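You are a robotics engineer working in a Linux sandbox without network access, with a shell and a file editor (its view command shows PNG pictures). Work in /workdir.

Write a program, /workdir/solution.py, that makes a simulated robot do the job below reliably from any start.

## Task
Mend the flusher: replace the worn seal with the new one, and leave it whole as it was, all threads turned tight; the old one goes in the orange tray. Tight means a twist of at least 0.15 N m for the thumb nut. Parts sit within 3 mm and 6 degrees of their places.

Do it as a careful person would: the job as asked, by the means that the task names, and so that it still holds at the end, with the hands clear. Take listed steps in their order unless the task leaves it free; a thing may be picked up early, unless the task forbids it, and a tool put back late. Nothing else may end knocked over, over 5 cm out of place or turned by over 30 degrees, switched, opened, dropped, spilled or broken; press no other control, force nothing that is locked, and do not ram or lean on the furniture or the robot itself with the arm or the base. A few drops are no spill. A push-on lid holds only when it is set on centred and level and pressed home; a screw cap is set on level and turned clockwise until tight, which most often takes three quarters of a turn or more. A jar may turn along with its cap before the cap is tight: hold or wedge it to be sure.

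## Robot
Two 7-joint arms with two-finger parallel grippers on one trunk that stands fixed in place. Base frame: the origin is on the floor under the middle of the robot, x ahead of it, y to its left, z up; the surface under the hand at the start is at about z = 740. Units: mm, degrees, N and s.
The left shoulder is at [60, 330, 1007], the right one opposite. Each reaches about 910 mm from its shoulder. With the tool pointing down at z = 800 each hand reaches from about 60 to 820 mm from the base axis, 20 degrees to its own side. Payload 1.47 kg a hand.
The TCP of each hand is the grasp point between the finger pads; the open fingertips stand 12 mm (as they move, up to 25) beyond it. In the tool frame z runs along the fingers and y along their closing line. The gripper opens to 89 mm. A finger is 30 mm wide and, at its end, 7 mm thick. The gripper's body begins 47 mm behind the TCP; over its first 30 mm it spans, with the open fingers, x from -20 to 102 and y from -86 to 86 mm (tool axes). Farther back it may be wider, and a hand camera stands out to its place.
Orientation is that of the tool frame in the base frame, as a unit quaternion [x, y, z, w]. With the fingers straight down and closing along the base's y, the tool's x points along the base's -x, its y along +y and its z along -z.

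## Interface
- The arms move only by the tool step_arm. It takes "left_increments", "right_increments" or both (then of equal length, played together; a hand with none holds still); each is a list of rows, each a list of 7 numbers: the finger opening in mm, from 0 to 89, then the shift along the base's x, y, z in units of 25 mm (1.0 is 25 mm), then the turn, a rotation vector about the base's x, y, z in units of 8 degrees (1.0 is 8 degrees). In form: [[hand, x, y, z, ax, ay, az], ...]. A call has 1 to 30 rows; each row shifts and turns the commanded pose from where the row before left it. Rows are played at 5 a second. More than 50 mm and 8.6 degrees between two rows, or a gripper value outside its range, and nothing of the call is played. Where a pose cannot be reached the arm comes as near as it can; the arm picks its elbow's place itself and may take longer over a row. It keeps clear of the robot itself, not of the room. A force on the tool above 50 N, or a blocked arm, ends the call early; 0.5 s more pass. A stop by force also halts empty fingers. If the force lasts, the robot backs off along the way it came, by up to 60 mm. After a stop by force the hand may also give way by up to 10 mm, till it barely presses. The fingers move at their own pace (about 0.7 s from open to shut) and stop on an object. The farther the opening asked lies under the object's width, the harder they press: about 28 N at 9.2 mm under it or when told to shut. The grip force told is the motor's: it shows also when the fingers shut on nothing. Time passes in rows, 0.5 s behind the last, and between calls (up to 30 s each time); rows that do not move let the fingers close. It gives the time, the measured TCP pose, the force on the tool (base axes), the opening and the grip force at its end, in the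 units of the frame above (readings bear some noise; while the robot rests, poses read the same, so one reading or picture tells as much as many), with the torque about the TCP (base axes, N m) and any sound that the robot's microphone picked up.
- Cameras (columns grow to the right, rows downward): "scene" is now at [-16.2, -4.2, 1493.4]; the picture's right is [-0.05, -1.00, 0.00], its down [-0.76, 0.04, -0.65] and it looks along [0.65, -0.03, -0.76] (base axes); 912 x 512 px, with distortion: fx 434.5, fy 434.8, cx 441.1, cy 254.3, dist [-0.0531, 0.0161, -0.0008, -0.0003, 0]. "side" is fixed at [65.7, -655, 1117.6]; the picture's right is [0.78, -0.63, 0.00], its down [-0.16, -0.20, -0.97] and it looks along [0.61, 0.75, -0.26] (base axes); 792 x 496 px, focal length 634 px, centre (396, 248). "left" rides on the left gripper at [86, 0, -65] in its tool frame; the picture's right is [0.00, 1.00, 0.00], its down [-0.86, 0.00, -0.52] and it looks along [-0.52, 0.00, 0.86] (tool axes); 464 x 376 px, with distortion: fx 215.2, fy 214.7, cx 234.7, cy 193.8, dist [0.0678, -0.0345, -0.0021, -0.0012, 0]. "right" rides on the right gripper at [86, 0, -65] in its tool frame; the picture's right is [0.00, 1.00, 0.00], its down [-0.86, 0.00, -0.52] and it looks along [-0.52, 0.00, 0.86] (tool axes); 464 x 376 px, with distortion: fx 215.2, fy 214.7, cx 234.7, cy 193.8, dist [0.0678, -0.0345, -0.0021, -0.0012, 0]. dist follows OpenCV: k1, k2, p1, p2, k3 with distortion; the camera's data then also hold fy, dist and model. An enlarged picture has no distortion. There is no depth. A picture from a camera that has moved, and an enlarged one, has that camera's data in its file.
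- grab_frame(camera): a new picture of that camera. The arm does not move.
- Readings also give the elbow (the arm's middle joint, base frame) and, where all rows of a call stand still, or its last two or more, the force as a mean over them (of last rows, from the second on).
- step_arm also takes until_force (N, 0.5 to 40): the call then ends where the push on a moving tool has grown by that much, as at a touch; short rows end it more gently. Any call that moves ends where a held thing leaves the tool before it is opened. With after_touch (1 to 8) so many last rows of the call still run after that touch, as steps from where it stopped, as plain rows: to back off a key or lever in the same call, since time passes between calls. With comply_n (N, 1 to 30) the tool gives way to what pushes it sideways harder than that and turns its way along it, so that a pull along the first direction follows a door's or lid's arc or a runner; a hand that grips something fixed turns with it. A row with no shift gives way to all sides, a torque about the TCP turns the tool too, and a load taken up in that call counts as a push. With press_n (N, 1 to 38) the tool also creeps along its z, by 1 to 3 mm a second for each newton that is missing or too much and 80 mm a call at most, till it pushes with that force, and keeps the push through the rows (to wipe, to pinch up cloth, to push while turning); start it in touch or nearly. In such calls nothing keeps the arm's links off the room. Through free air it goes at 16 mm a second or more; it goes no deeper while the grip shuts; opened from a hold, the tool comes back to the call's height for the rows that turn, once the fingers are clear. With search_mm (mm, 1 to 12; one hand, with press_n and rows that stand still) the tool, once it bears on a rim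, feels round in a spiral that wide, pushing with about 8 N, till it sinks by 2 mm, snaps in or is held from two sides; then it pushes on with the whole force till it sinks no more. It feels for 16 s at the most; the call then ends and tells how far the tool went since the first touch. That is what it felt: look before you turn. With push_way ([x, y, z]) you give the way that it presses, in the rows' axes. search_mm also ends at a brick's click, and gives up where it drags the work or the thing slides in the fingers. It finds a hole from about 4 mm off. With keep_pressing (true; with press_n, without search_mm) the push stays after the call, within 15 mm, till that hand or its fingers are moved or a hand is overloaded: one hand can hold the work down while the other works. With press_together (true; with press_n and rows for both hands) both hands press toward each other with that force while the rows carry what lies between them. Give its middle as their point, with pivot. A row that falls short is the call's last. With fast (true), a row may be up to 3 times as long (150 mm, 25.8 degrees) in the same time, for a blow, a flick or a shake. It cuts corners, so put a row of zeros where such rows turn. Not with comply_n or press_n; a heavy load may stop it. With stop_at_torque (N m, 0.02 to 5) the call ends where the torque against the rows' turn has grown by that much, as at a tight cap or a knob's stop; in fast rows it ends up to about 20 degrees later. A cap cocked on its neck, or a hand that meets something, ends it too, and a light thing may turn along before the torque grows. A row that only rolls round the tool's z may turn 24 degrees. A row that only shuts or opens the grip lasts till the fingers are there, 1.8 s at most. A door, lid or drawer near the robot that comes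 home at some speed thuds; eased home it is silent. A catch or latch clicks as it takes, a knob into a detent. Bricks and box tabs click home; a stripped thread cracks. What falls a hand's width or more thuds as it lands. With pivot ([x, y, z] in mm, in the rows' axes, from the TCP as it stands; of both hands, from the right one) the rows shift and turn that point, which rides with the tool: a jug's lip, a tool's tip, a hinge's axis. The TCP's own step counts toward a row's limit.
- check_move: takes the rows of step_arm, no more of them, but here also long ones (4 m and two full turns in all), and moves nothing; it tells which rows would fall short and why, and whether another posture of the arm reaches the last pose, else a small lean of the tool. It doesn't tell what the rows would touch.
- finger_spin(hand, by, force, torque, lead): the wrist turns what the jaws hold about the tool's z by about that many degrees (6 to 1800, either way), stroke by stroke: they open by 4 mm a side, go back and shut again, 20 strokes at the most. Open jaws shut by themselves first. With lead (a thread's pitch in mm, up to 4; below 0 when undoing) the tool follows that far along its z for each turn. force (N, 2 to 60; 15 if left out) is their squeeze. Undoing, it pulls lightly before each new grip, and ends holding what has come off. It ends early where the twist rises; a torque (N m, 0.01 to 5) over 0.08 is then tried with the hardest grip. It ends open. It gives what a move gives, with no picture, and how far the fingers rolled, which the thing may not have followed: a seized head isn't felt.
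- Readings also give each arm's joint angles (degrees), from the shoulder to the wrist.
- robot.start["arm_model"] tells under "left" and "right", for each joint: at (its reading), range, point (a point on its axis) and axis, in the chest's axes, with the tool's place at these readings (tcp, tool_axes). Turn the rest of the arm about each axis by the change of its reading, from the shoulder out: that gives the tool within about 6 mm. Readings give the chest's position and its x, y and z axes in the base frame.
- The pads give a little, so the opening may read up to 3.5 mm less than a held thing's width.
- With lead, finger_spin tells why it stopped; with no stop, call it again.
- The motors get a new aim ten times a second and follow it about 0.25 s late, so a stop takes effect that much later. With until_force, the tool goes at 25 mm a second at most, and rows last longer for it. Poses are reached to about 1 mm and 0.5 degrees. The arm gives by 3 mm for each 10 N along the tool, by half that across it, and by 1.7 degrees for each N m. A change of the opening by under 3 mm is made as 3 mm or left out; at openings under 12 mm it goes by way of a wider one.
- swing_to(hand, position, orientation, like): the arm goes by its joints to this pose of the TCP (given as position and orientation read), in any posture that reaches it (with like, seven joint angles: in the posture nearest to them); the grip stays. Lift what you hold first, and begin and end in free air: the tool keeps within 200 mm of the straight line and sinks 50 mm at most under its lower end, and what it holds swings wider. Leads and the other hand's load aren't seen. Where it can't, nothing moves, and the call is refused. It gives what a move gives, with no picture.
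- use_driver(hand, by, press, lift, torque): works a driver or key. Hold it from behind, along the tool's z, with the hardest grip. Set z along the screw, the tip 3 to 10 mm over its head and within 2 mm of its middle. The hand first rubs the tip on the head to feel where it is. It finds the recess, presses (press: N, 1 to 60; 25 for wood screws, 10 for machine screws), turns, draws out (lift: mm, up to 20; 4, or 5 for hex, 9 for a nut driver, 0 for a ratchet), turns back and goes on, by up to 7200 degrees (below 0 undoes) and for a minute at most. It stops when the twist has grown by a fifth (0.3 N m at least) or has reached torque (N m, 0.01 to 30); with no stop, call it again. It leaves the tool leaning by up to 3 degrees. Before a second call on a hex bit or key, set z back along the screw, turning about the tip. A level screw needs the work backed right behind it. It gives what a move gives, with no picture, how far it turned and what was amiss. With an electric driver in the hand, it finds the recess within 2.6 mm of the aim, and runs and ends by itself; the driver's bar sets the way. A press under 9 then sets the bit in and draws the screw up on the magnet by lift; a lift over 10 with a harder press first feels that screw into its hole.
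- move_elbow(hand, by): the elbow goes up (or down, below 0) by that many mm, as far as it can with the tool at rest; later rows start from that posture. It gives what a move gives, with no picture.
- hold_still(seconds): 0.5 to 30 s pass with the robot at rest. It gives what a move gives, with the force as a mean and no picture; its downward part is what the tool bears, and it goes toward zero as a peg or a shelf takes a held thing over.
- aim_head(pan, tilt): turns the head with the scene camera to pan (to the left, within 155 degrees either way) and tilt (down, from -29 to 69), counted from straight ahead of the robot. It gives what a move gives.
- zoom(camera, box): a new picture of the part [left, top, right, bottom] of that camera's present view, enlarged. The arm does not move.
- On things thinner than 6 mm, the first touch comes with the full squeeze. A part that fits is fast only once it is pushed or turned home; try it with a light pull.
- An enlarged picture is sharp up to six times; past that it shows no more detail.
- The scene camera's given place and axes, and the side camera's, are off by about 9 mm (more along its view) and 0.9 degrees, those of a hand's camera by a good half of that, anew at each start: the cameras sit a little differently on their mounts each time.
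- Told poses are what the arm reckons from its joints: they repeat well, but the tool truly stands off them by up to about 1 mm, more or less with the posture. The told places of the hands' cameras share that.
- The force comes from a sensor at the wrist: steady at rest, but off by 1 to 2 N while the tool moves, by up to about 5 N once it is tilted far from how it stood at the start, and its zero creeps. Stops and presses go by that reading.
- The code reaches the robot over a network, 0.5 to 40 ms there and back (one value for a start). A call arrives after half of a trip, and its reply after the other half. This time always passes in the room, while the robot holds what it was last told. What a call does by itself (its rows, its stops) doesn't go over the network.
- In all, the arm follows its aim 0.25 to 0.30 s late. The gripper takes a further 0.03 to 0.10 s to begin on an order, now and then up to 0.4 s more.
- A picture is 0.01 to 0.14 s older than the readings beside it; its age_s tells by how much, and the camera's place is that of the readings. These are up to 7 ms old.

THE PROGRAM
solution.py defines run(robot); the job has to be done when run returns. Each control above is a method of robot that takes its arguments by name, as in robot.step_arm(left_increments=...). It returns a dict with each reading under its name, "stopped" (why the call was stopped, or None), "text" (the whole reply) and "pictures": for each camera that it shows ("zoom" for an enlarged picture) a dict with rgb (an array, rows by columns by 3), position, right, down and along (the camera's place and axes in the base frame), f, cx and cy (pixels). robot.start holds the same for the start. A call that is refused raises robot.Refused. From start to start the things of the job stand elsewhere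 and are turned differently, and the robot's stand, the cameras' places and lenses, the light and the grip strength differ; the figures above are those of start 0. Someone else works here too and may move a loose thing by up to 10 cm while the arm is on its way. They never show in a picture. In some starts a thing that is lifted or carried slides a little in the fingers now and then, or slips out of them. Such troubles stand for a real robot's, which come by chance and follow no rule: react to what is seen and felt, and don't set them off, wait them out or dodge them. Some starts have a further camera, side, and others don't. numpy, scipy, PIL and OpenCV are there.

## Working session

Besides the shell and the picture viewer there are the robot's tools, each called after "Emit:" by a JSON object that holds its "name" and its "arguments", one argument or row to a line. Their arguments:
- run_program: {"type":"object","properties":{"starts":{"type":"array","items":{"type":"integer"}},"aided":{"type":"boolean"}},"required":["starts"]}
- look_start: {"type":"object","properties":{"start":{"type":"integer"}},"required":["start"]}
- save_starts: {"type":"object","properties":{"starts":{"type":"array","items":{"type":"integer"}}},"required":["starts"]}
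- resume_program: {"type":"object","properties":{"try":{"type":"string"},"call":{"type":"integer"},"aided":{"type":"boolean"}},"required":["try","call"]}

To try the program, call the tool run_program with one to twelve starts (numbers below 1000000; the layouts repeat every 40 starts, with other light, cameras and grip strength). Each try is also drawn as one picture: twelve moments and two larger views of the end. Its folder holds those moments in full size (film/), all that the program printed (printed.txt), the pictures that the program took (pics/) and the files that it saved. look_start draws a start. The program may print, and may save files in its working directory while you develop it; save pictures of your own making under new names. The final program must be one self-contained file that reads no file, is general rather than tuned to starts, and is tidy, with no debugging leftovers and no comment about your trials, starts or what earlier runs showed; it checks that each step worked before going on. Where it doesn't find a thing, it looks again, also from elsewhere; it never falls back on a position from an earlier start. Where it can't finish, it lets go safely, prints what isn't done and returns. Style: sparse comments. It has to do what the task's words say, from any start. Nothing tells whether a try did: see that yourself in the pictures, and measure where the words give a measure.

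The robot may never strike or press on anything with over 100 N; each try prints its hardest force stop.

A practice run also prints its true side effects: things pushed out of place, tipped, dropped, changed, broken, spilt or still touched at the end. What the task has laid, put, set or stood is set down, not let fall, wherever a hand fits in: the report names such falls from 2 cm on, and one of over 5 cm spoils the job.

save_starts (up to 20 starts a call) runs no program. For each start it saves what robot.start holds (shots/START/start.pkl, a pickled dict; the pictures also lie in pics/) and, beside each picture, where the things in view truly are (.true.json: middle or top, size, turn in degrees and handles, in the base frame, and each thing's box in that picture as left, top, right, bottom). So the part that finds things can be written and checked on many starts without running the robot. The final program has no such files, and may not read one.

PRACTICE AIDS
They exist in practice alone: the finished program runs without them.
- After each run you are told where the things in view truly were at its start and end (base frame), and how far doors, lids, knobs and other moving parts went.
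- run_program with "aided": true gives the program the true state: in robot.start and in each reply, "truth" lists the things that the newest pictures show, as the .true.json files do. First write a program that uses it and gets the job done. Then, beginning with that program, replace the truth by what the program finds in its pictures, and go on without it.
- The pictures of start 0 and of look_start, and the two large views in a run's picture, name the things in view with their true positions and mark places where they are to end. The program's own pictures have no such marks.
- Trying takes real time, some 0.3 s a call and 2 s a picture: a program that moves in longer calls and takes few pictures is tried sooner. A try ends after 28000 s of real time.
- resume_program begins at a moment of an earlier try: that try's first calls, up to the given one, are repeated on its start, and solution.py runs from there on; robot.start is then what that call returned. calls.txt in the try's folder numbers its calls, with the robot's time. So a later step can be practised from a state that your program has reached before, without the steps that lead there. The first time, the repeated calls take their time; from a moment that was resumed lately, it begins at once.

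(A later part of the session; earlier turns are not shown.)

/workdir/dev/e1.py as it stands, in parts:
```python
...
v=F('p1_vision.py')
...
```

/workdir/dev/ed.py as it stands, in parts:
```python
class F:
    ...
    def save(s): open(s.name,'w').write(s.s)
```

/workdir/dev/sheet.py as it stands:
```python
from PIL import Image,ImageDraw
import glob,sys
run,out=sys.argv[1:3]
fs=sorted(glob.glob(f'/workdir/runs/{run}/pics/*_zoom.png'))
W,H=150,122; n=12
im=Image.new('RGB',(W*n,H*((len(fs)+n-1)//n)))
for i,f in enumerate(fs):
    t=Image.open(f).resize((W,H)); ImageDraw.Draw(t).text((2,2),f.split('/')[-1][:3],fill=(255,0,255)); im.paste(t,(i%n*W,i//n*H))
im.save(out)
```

View /workdir/dev/m483.png

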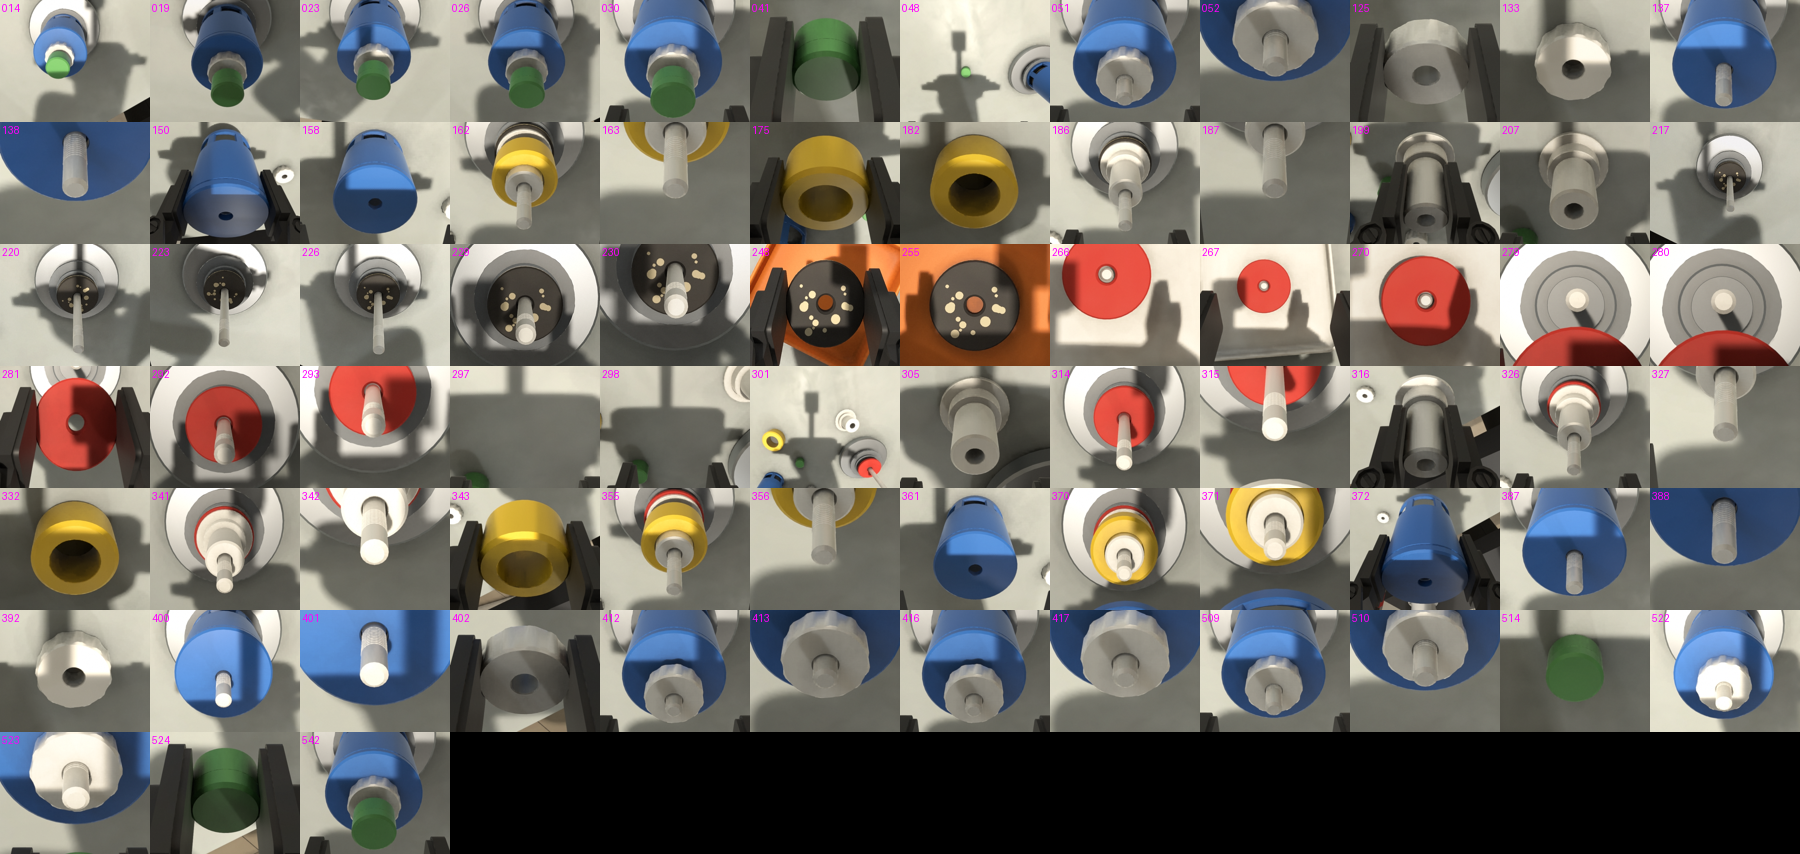

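View /workdir/dev/m486.png

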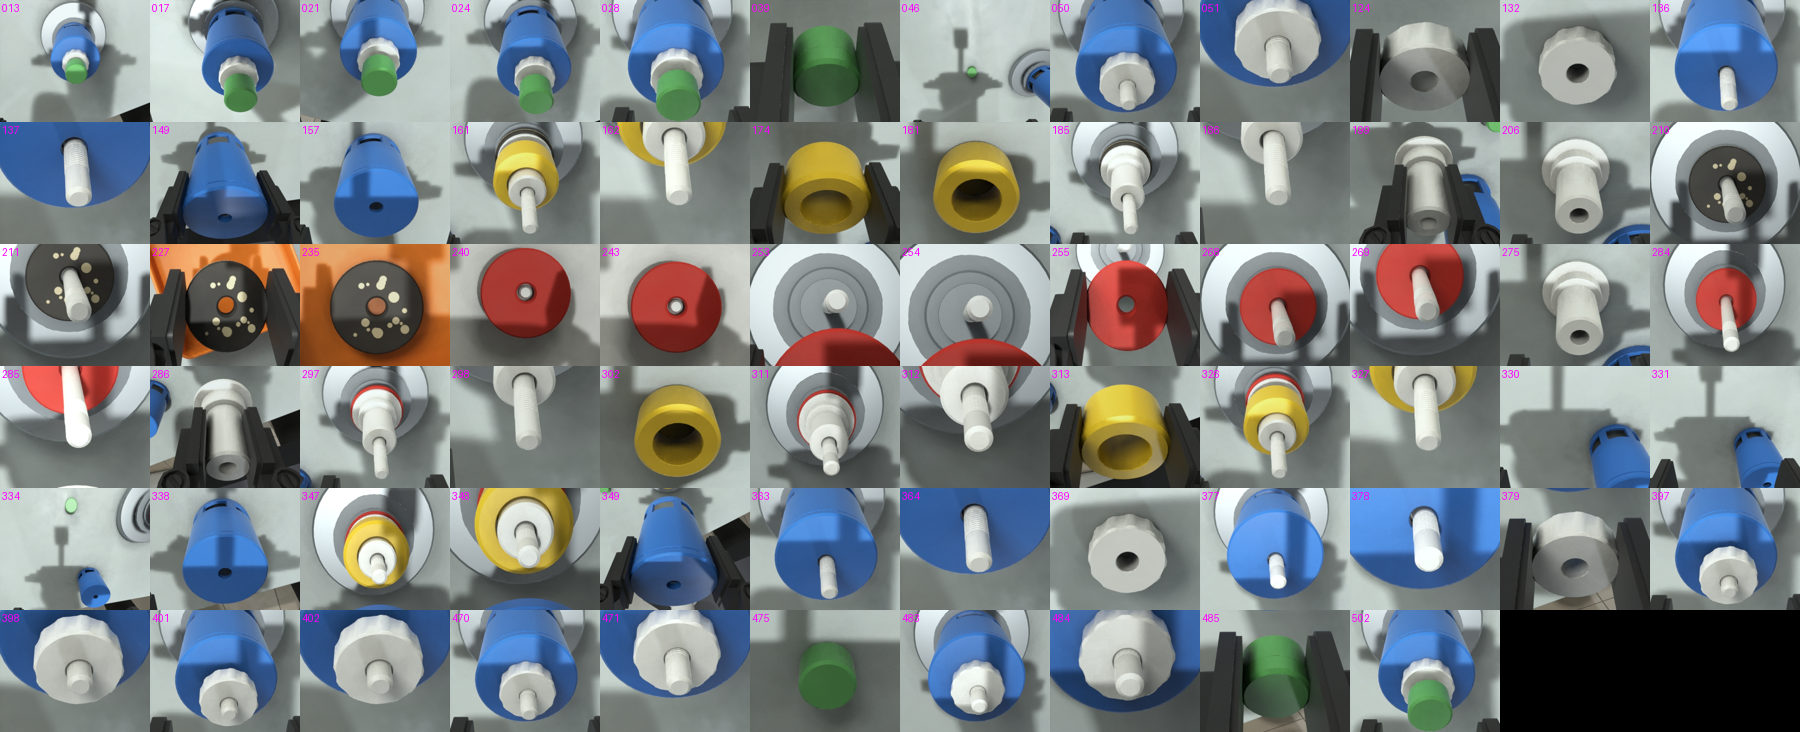

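Emit:
{"name": "run_program", "arguments": {
  "starts": [529,530,531,533,535,541,543,548,550,551,556,557],
  "aided": false
}}

```text
start 529: the program ran to its end; ended at 947 s after 442 calls; force stops 0; side effects: none; picture: runs/069_start529/film.png
truly, at the start (base frame, mm): valve seat middle [568.0, 303.0, 813.0], turned -140.0 degrees; new seal middle [636.0, 472.0, 757.0], turned -97.0 degrees; valve cage middle [568.0, 303.0, 816.0], turned -140.0 degrees; thumb nut middle [568.0, 303.0, 864.0], turned -140.0 degrees; rod cap middle [568.0, 303.0, 884.0], turned -140.0 degrees; worn seal middle [568.0, 303.0, 793.0], turned -140.0 degrees; orange tray top [596.0, -110.0, 744.0], turned -62.0 degrees; scrap tray middle [596.0, -110.0, 752.0], turned -62.0 degrees; spares tray middle [636.0, 472.0, 749.0], turned -97.0 degrees
truly, at the end (base frame, mm): valve seat middle [568.0, 303.0, 813.0], turned -141.0 degrees; new seal middle [568.0, 303.0, 793.0], turned -95.0 degrees; valve cage middle [569.0, 303.0, 816.0], turned -142.0 degrees; thumb nut middle [568.0, 303.0, 864.0], turned -174.0 degrees; rod cap middle [568.0, 303.0, 884.0], turned -141.0 degrees; worn seal middle [596.0, -107.0, 747.0], turned -176.0 degrees; orange tray top [596.0, -110.0, 744.0], turned -62.0 degrees
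The thumb nut is tight at 0.30 N m.

start 530: the program ran to its end; ended at 1031 s after 484 calls; force stops 0; side effects: none; picture: runs/069_start530/film.png
truly, at the start (base frame, mm): valve seat middle [699.0, -96.0, 813.0], turned 108.0 degrees; new seal middle [742.0, -518.0, 757.0], turned 88.0 degrees; valve cage middle [699.0, -96.0, 816.0], turned 108.0 degrees; thumb nut middle [699.0, -96.0, 864.0], turned 108.0 degrees; rod cap middle [699.0, -96.0, 884.0], turned 108.0 degrees; worn seal middle [699.0, -96.0, 793.0], turned 108.0 degrees; orange tray top [686.0, 121.0, 744.0], turned 100.0 degrees; flusher leaflet middle [443.0, -158.0, 873.0], turned 93.0 degrees
truly, at the end (base frame, mm): valve seat middle [699.0, -97.0, 813.0], turned 110.0 degrees; new seal middle [699.0, -97.0, 793.0], turned 144.0 degrees; valve cage middle [699.0, -97.0, 816.0], turned 110.0 degrees; thumb nut middle [699.0, -97.0, 864.0], turned 111.0 degrees; rod cap middle [699.0, -97.0, 884.0], turned 109.0 degrees; worn seal middle [689.0, 124.0, 747.0], turned 124.0 degrees; orange tray top [687.0, 121.0, 744.0], turned 100.0 degrees; flusher leaflet middle [443.0, -158.0, 873.0], turned 93.0 degrees
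truly, parts that move: green mailer left inner wall turns from 90 (shut) to 0 (open) degrees: 0 at the start, 0 to 0 on the way, 0 at the end; green mailer left wall top turns from 90 (shut) to 0 (open) degrees: 0 at the start, 0 to 0 on the way, 0 at the end; green mailer right outer wall turns from 90 (shut) to 0 (open) degrees: -0 at the start, -0 to -0 on the way, -0 at the end; green mailer right inner wall turns from 90 (shut) to 0 (open) degrees: 0 at the start, 0 to 0 on the way, 0 at the end
The thumb nut is tight at 0.34 N m.

start 531: the program ran to its end; ended at 947 s after 436 calls; force stops 0; side effects: none; picture: runs/069_start531/film.png
truly, at the start (base frame, mm): valve seat middle [534.0, 312.0, 813.0], turned -97.0 degrees; new seal middle [634.0, 465.0, 757.0], turned -115.0 degrees; valve cage middle [534.0, 312.0, 816.0], turned -97.0 degrees; thumb nut middle [534.0, 312.0, 864.0], turned -97.0 degrees; rod cap middle [534.0, 312.0, 884.0], turned -97.0 degrees; worn seal middle [534.0, 312.0, 793.0], turned -97.0 degrees; orange tray top [653.0, -104.0, 744.0], turned -116.0 degrees; scrap tray middle [653.0, -104.0, 752.0], turned -116.0 degrees
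truly, at the end (base frame, mm): valve seat middle [534.0, 312.0, 813.0], turned -98.0 degrees; new seal middle [533.0, 312.0, 793.0], turned -67.0 degrees; valve cage middle [534.0, 311.0, 816.0], turned -98.0 degrees; thumb nut middle [534.0, 312.0, 864.0], turned -103.0 degrees; rod cap middle [534.0, 312.0, 884.0], turned -102.0 degrees; worn seal middle [655.0, -101.0, 747.0], turned -132.0 degrees; orange tray top [653.0, -105.0, 744.0], turned -116.0 degrees
The thumb nut is tight at 0.35 N m.

start 533: the program ran to its end; ended at 1096 s after 539 calls; force stops 0; side effects: none; picture: runs/069_start533/film.png
truly, at the start (base frame, mm): valve seat middle [656.0, -115.0, 813.0], turned 146.0 degrees; new seal middle [699.0, -523.0, 757.0], turned 97.0 degrees; valve cage middle [656.0, -115.0, 816.0], turned 146.0 degrees; thumb nut middle [656.0, -115.0, 864.0], turned 146.0 degrees; rod cap middle [656.0, -115.0, 884.0], turned 146.0 degrees; worn seal middle [656.0, -115.0, 793.0], turned 146.0 degrees; orange tray top [653.0, 106.0, 744.0], turned 81.0 degrees; flusher leaflet middle [447.0, -141.0, 873.0], turned 89.0 degrees
truly, at the end (base frame, mm): valve seat middle [656.0, -116.0, 813.0], turned 145.0 degrees; new seal middle [656.0, -116.0, 793.0], turned 179.0 degrees; valve cage middle [656.0, -115.0, 816.0], turned 145.0 degrees; thumb nut middle [656.0, -116.0, 864.0], turned 109.0 degrees; rod cap middle [656.0, -116.0, 884.0], turned 145.0 degrees; worn seal middle [654.0, 109.0, 747.0], turned 160.0 degrees; orange tray top [653.0, 106.0, 744.0], turned 81.0 degrees
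Trying again: the thumb nut isn't in the hand.
The thumb nut is tight at 0.33 N m.

start 535: the program ran to its end; ended at 953 s after 463 calls; force stops 0; side effects: none; picture: runs/069_start535/film.png
truly, at the start (base frame, mm): valve seat middle [546.0, 134.0, 813.0], turned -102.0 degrees; new seal middle [671.0, 541.0, 757.0], turned -93.0 degrees; valve cage middle [546.0, 134.0, 816.0], turned -102.0 degrees; thumb nut middle [546.0, 134.0, 864.0], turned -102.0 degrees; rod cap middle [546.0, 134.0, 884.0], turned -102.0 degrees; worn seal middle [546.0, 134.0, 793.0], turned -102.0 degrees; orange tray top [605.0, -114.0, 744.0], turned -73.0 degrees; scrap tray middle [605.0, -114.0, 752.0], turned -73.0 degrees
truly, at the end (base frame, mm): valve seat middle [546.0, 134.0, 813.0], turned -102.0 degrees; new seal middle [545.0, 134.0, 793.0], turned -133.0 degrees; valve cage middle [546.0, 134.0, 816.0], turned -102.0 degrees; thumb nut middle [546.0, 134.0, 864.0], turned -105.0 degrees; rod cap middle [546.0, 134.0, 884.0], turned -99.0 degrees; worn seal middle [606.0, -112.0, 747.0], turned -97.0 degrees; orange tray top [606.0, -114.0, 744.0], turned -73.0 degrees
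The thumb nut is tight at 0.31 N m.

start 541: the program ran to its end; ended at 994 s after 467 calls; force stops 0; side effects: none; picture: runs/069_start541/film.png
truly, at the start (base frame, mm): valve seat middle [611.0, 263.0, 813.0], turned -126.0 degrees; new seal middle [641.0, 426.0, 757.0], turned -83.0 degrees; valve cage middle [611.0, 263.0, 816.0], turned -126.0 degrees; thumb nut middle [611.0, 263.0, 864.0], turned -126.0 degrees; rod cap middle [611.0, 263.0, 884.0], turned -126.0 degrees; worn seal middle [611.0, 263.0, 793.0], turned -126.0 degrees; orange tray top [642.0, -152.0, 744.0], turned -114.0 degrees; spares tray middle [641.0, 426.0, 749.0], turned -83.0 degrees; scrap tray middle [642.0, -152.0, 752.0], turned -114.0 degrees
truly, at the end (base frame, mm): valve seat middle [611.0, 263.0, 813.0], turned -126.0 degrees; new seal middle [611.0, 262.0, 793.0], turned -79.0 degrees; valve cage middle [611.0, 263.0, 816.0], turned -126.0 degrees; thumb nut middle [611.0, 263.0, 864.0], turned -129.0 degrees; rod cap middle [611.0, 263.0, 884.0], turned -125.0 degrees; worn seal middle [643.0, -149.0, 747.0], turned -156.0 degrees; orange tray top [642.0, -152.0, 744.0], turned -114.0 degrees
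The thumb nut is tight at 0.32 N m.

start 543: the program ran to its end; ended at 1029 s after 488 calls; force stops 0; side effects: none; picture: runs/069_start543/film.png
truly, at the start (base frame, mm): valve seat middle [580.0, 225.0, 813.0], turned -106.0 degrees; new seal middle [660.0, 351.0, 757.0], turned -112.0 degrees; valve cage middle [580.0, 225.0, 816.0], turned -106.0 degrees; thumb nut middle [580.0, 225.0, 864.0], turned -106.0 degrees; rod cap middle [580.0, 225.0, 884.0], turned -106.0 degrees; worn seal middle [580.0, 225.0, 793.0], turned -106.0 degrees; orange tray top [697.0, -246.0, 744.0], turned -88.0 degrees; scrap tray middle [697.0, -246.0, 752.0], turned -88.0 degrees
truly, at the end (base frame, mm): valve seat middle [580.0, 225.0, 813.0], turned -106.0 degrees; new seal middle [581.0, 224.0, 793.0], turned -60.0 degrees; valve cage middle [580.0, 225.0, 816.0], turned -107.0 degrees; thumb nut middle [580.0, 225.0, 864.0], turned -104.0 degrees; rod cap middle [580.0, 225.0, 884.0], turned -109.0 degrees; worn seal middle [698.0, -245.0, 747.0], turned -144.0 degrees; orange tray top [698.0, -246.0, 744.0], turned -88.0 degrees
The thumb nut is tight at 0.31 N m.

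start 548: the program ran to its end; ended at 970 s after 458 calls; force stops 0; side effects: none; picture: runs/069_start548/film.png
truly, at the start (base frame, mm): valve seat middle [648.0, 140.0, 813.0], turned -59.0 degrees; new seal middle [729.0, 420.0, 757.0], turned -101.0 degrees; valve cage middle [648.0, 140.0, 816.0], turned -59.0 degrees; thumb nut middle [648.0, 140.0, 864.0], turned -59.0 degrees; rod cap middle [648.0, 140.0, 884.0], turned -59.0 degrees; worn seal middle [648.0, 140.0, 793.0], turned -59.0 degrees; orange tray top [695.0, -180.0, 744.0], turned -56.0 degrees; scrap tray middle [695.0, -180.0, 752.0], turned -56.0 degrees
truly, at the end (base frame, mm): valve seat middle [647.0, 140.0, 813.0], turned -60.0 degrees; new seal middle [648.0, 140.0, 793.0], turned -127.0 degrees; valve cage middle [647.0, 140.0, 816.0], turned -57.0 degrees; thumb nut middle [647.0, 140.0, 864.0], turned -64.0 degrees; rod cap middle [647.0, 140.0, 884.0], turned -58.0 degrees; worn seal middle [696.0, -178.0, 747.0], turned -59.0 degrees; orange tray top [695.0, -180.0, 744.0], turned -56.0 degrees
truly, parts that move: green mailer left front ear turns from 90 (shut) to 0 (open) degrees: -0 at the start, -0 to -0 on the way, -0 at the end; green mailer front wall turns from 90 (shut) to 0 (open) degrees: 0 at the start, 0 to 0 on the way, 0 at the end
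The thumb nut is tight at 0.32 N m.

start 550: the program ran to its end; ended at 984 s after 460 calls; force stops 0; side effects: none; picture: runs/069_start550/film.png
truly, at the start (base frame, mm): valve seat middle [569.0, 357.0, 813.0], turned -136.0 degrees; new seal middle [668.0, 502.0, 757.0], turned -109.0 degrees; valve cage middle [569.0, 357.0, 816.0], turned -136.0 degrees; thumb nut middle [569.0, 357.0, 864.0], turned -136.0 degrees; rod cap middle [569.0, 357.0, 884.0], turned -136.0 degrees; worn seal middle [569.0, 357.0, 793.0], turned -136.0 degrees; orange tray top [679.0, -75.0, 744.0], turned -79.0 degrees
truly, at the end (base frame, mm): valve seat middle [568.0, 357.0, 813.0], turned -136.0 degrees; new seal middle [568.0, 357.0, 793.0], turned -102.0 degrees; valve cage middle [569.0, 356.0, 816.0], turned -137.0 degrees; thumb nut middle [568.0, 357.0, 864.0], turned -140.0 degrees; rod cap middle [568.0, 357.0, 884.0], turned -108.0 degrees; worn seal middle [681.0, -70.0, 747.0], turned -173.0 degrees; orange tray top [679.0, -75.0, 744.0], turned -79.0 degrees
The thumb nut is tight at 0.31 N m.
Trying again: the rod cap isn't where it was.

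start 551: the program ran to its end; ended at 975 s after 449 calls; force stops 0; side effects: none; picture: runs/069_start551/film.png
truly, at the start (base frame, mm): valve seat middle [577.0, 234.0, 813.0], turned -132.0 degrees; new seal middle [619.0, 457.0, 757.0], turned -89.0 degrees; valve cage middle [577.0, 234.0, 816.0], turned -132.0 degrees; thumb nut middle [577.0, 234.0, 864.0], turned -132.0 degrees; rod cap middle [577.0, 234.0, 884.0], turned -132.0 degrees; worn seal middle [577.0, 234.0, 793.0], turned -132.0 degrees; orange tray top [636.0, -116.0, 744.0], turned -57.0 degrees; scrap tray middle [636.0, -116.0, 752.0], turned -57.0 degrees; spares tray middle [619.0, 457.0, 749.0], turned -89.0 degrees; flusher leaflet middle [868.0, 100.0, 873.0], turned -97.0 degrees
truly, at the end (base frame, mm): valve seat middle [576.0, 234.0, 813.0], turned -132.0 degrees; new seal middle [576.0, 234.0, 793.0], turned -115.0 degrees; valve cage middle [576.0, 234.0, 816.0], turned -134.0 degrees; thumb nut middle [576.0, 234.0, 864.0], turned -136.0 degrees; rod cap middle [576.0, 234.0, 884.0], turned -128.0 degrees; worn seal middle [635.0, -115.0, 747.0], turned -139.0 degrees; orange tray top [636.0, -116.0, 744.0], turned -57.0 degrees
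The thumb nut is tight at 0.33 N m.

start 556: the program ran to its end; ended at 981 s after 481 calls; force stops 0; side effects: none; picture: runs/069_start556/film.png
truly, at the start (base frame, mm): valve seat middle [589.0, 12.0, 813.0], turned -67.0 degrees; new seal middle [634.0, 326.0, 757.0], turned -79.0 degrees; valve cage middle [589.0, 12.0, 816.0], turned -67.0 degrees; thumb nut middle [589.0, 12.0, 864.0], turned -67.0 degrees; rod cap middle [589.0, 12.0, 884.0], turned -67.0 degrees; worn seal middle [589.0, 12.0, 793.0], turned -67.0 degrees; orange tray top [591.0, -229.0, 744.0], turned -69.0 degrees; scrap tray middle [591.0, -229.0, 752.0], turned -69.0 degrees
truly, at the end (base frame, mm): valve seat middle [589.0, 12.0, 813.0], turned -68.0 degrees; new seal middle [589.0, 12.0, 793.0], turned -109.0 degrees; lift tube middle [589.0, 12.0, 823.0], turned -68.0 degrees; valve cage middle [589.0, 12.0, 816.0], turned -66.0 degrees; thumb nut middle [589.0, 12.0, 864.0], turned 59.0 degrees; rod cap middle [589.0, 12.0, 884.0], turned -66.0 degrees; worn seal middle [593.0, -227.0, 747.0], turned -43.0 degrees; orange tray top [591.0, -229.0, 744.0], turned -69.0 degrees
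Trying again: the thumb nut isn't in the hand.
The thumb nut is tight at 0.31 N m.

start 557: the program ran to its end; ended at 1018 s after 491 calls; force stops 0; side effects: none; picture: runs/069_start557/film.png
truly, at the start (base frame, mm): valve seat middle [472.0, -101.0, 813.0], turned -127.0 degrees; new seal middle [592.0, 330.0, 757.0], turned -83.0 degrees; valve cage middle [472.0, -101.0, 816.0], turned -127.0 degrees; thumb nut middle [472.0, -101.0, 864.0], turned -127.0 degrees; rod cap middle [472.0, -101.0, 884.0], turned -127.0 degrees; worn seal middle [472.0, -101.0, 793.0], turned -127.0 degrees; orange tray top [705.0, -300.0, 744.0], turned -87.0 degrees; scrap tray middle [705.0, -300.0, 752.0], turned -87.0 degrees
truly, at the end (base frame, mm): valve seat middle [472.0, -101.0, 813.0], turned -126.0 degrees; new seal middle [472.0, -100.0, 793.0], turned -123.0 degrees; valve cage middle [472.0, -100.0, 816.0], turned -125.0 degrees; thumb nut middle [472.0, -101.0, 864.0], turned -128.0 degrees; rod cap middle [472.0, -101.0, 884.0], turned -124.0 degrees; worn seal middle [706.0, -299.0, 747.0], turned -151.0 degrees; orange tray top [705.0, -300.0, 744.0], turned -87.0 degrees
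truly, parts that move: green mailer front wall turns from 90 (shut) to 0 (open) degrees: 0 at the start, 0 to 0 on the way, 0 at the end; green mailer right front ear turns from 90 (shut) to 0 (open) degrees: -0 at the start, -0 to -0 on the way, -0 at the end
The thumb nut is tight at 0.30 N m.
```

```bash
cd /workdir/dev; for s in 533 556 550; do python3 sheet.py 069_start$s m$s.png; done; python3 - <<'E'
from PIL import Image
ims=[Image.open(f'/workdir/dev/m{s}.png') for s in (533,556,550)]
im=Image.new('RGB',(1800,sum(i.height+10 for i in ims)),'white'); y=0
for i in ims: im.paste(i,(0,y)); y+=i.height+10
im=im.resize((1400,int(im.height*1400/1800))); im.save('/workdir/dev/v.png'); print(im.size)
E
cd /workdir; cmp solution.py dev/final_068.py && cmp solution.py runs/069_start557/solution.py && echo "final in place"; grep -nE "open\(|truth|pickle|import " solution.py
```

```text
(1400, 1921)
final in place
2:from collections import namedtuple
4:import cv2
5:import numpy as np
6:from scipy.spatial import cKDTree
7:from scipy.spatial.transform import Rotation
1530:        self.lower_and_open(arm)
1533:    def lower_and_open(self, arm):
```

View /workdir/dev/v.png

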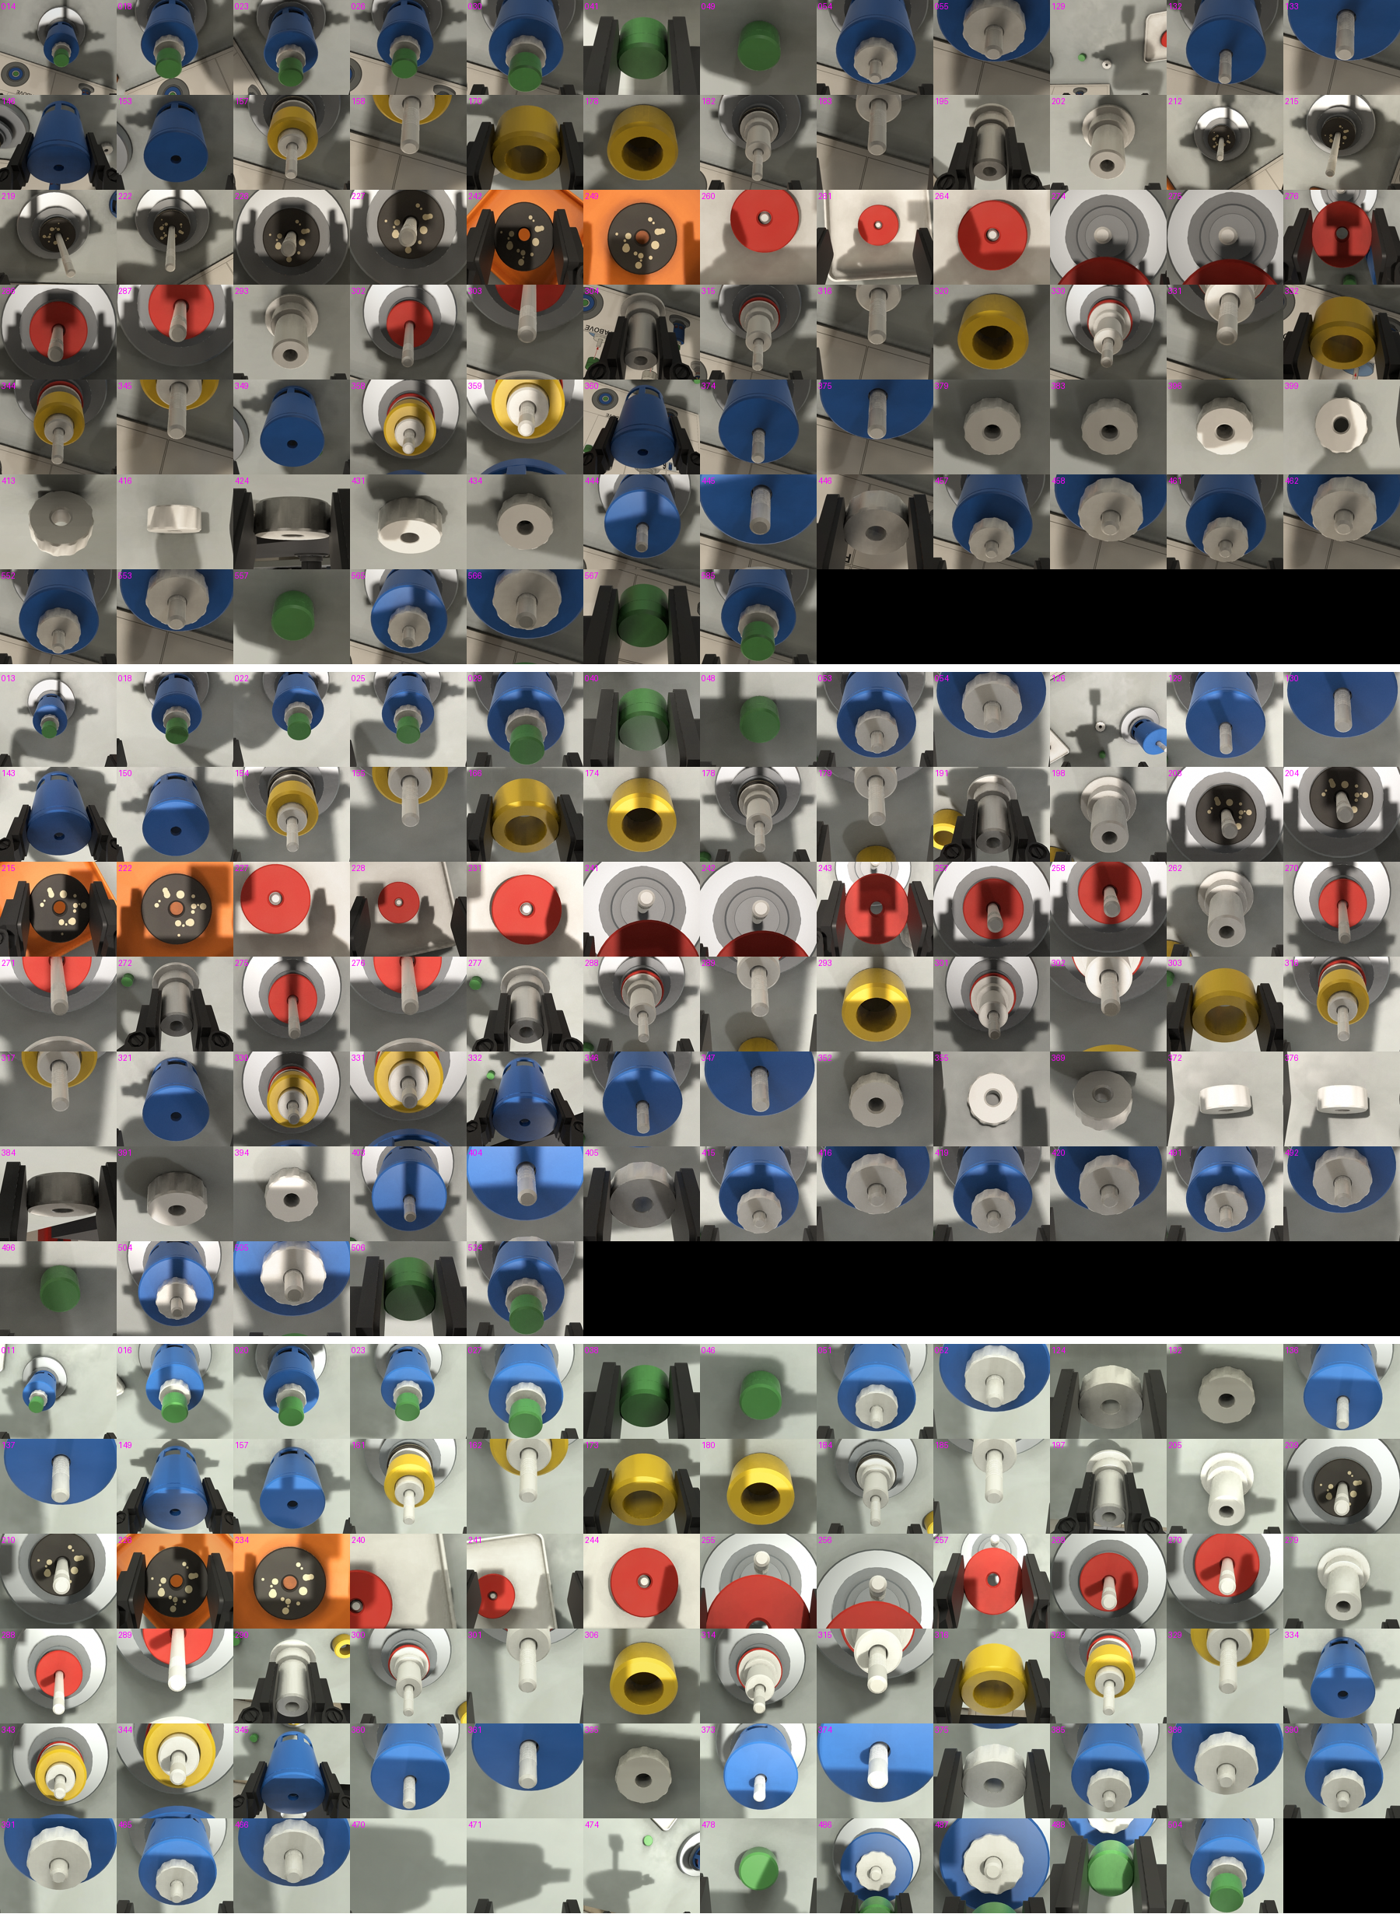

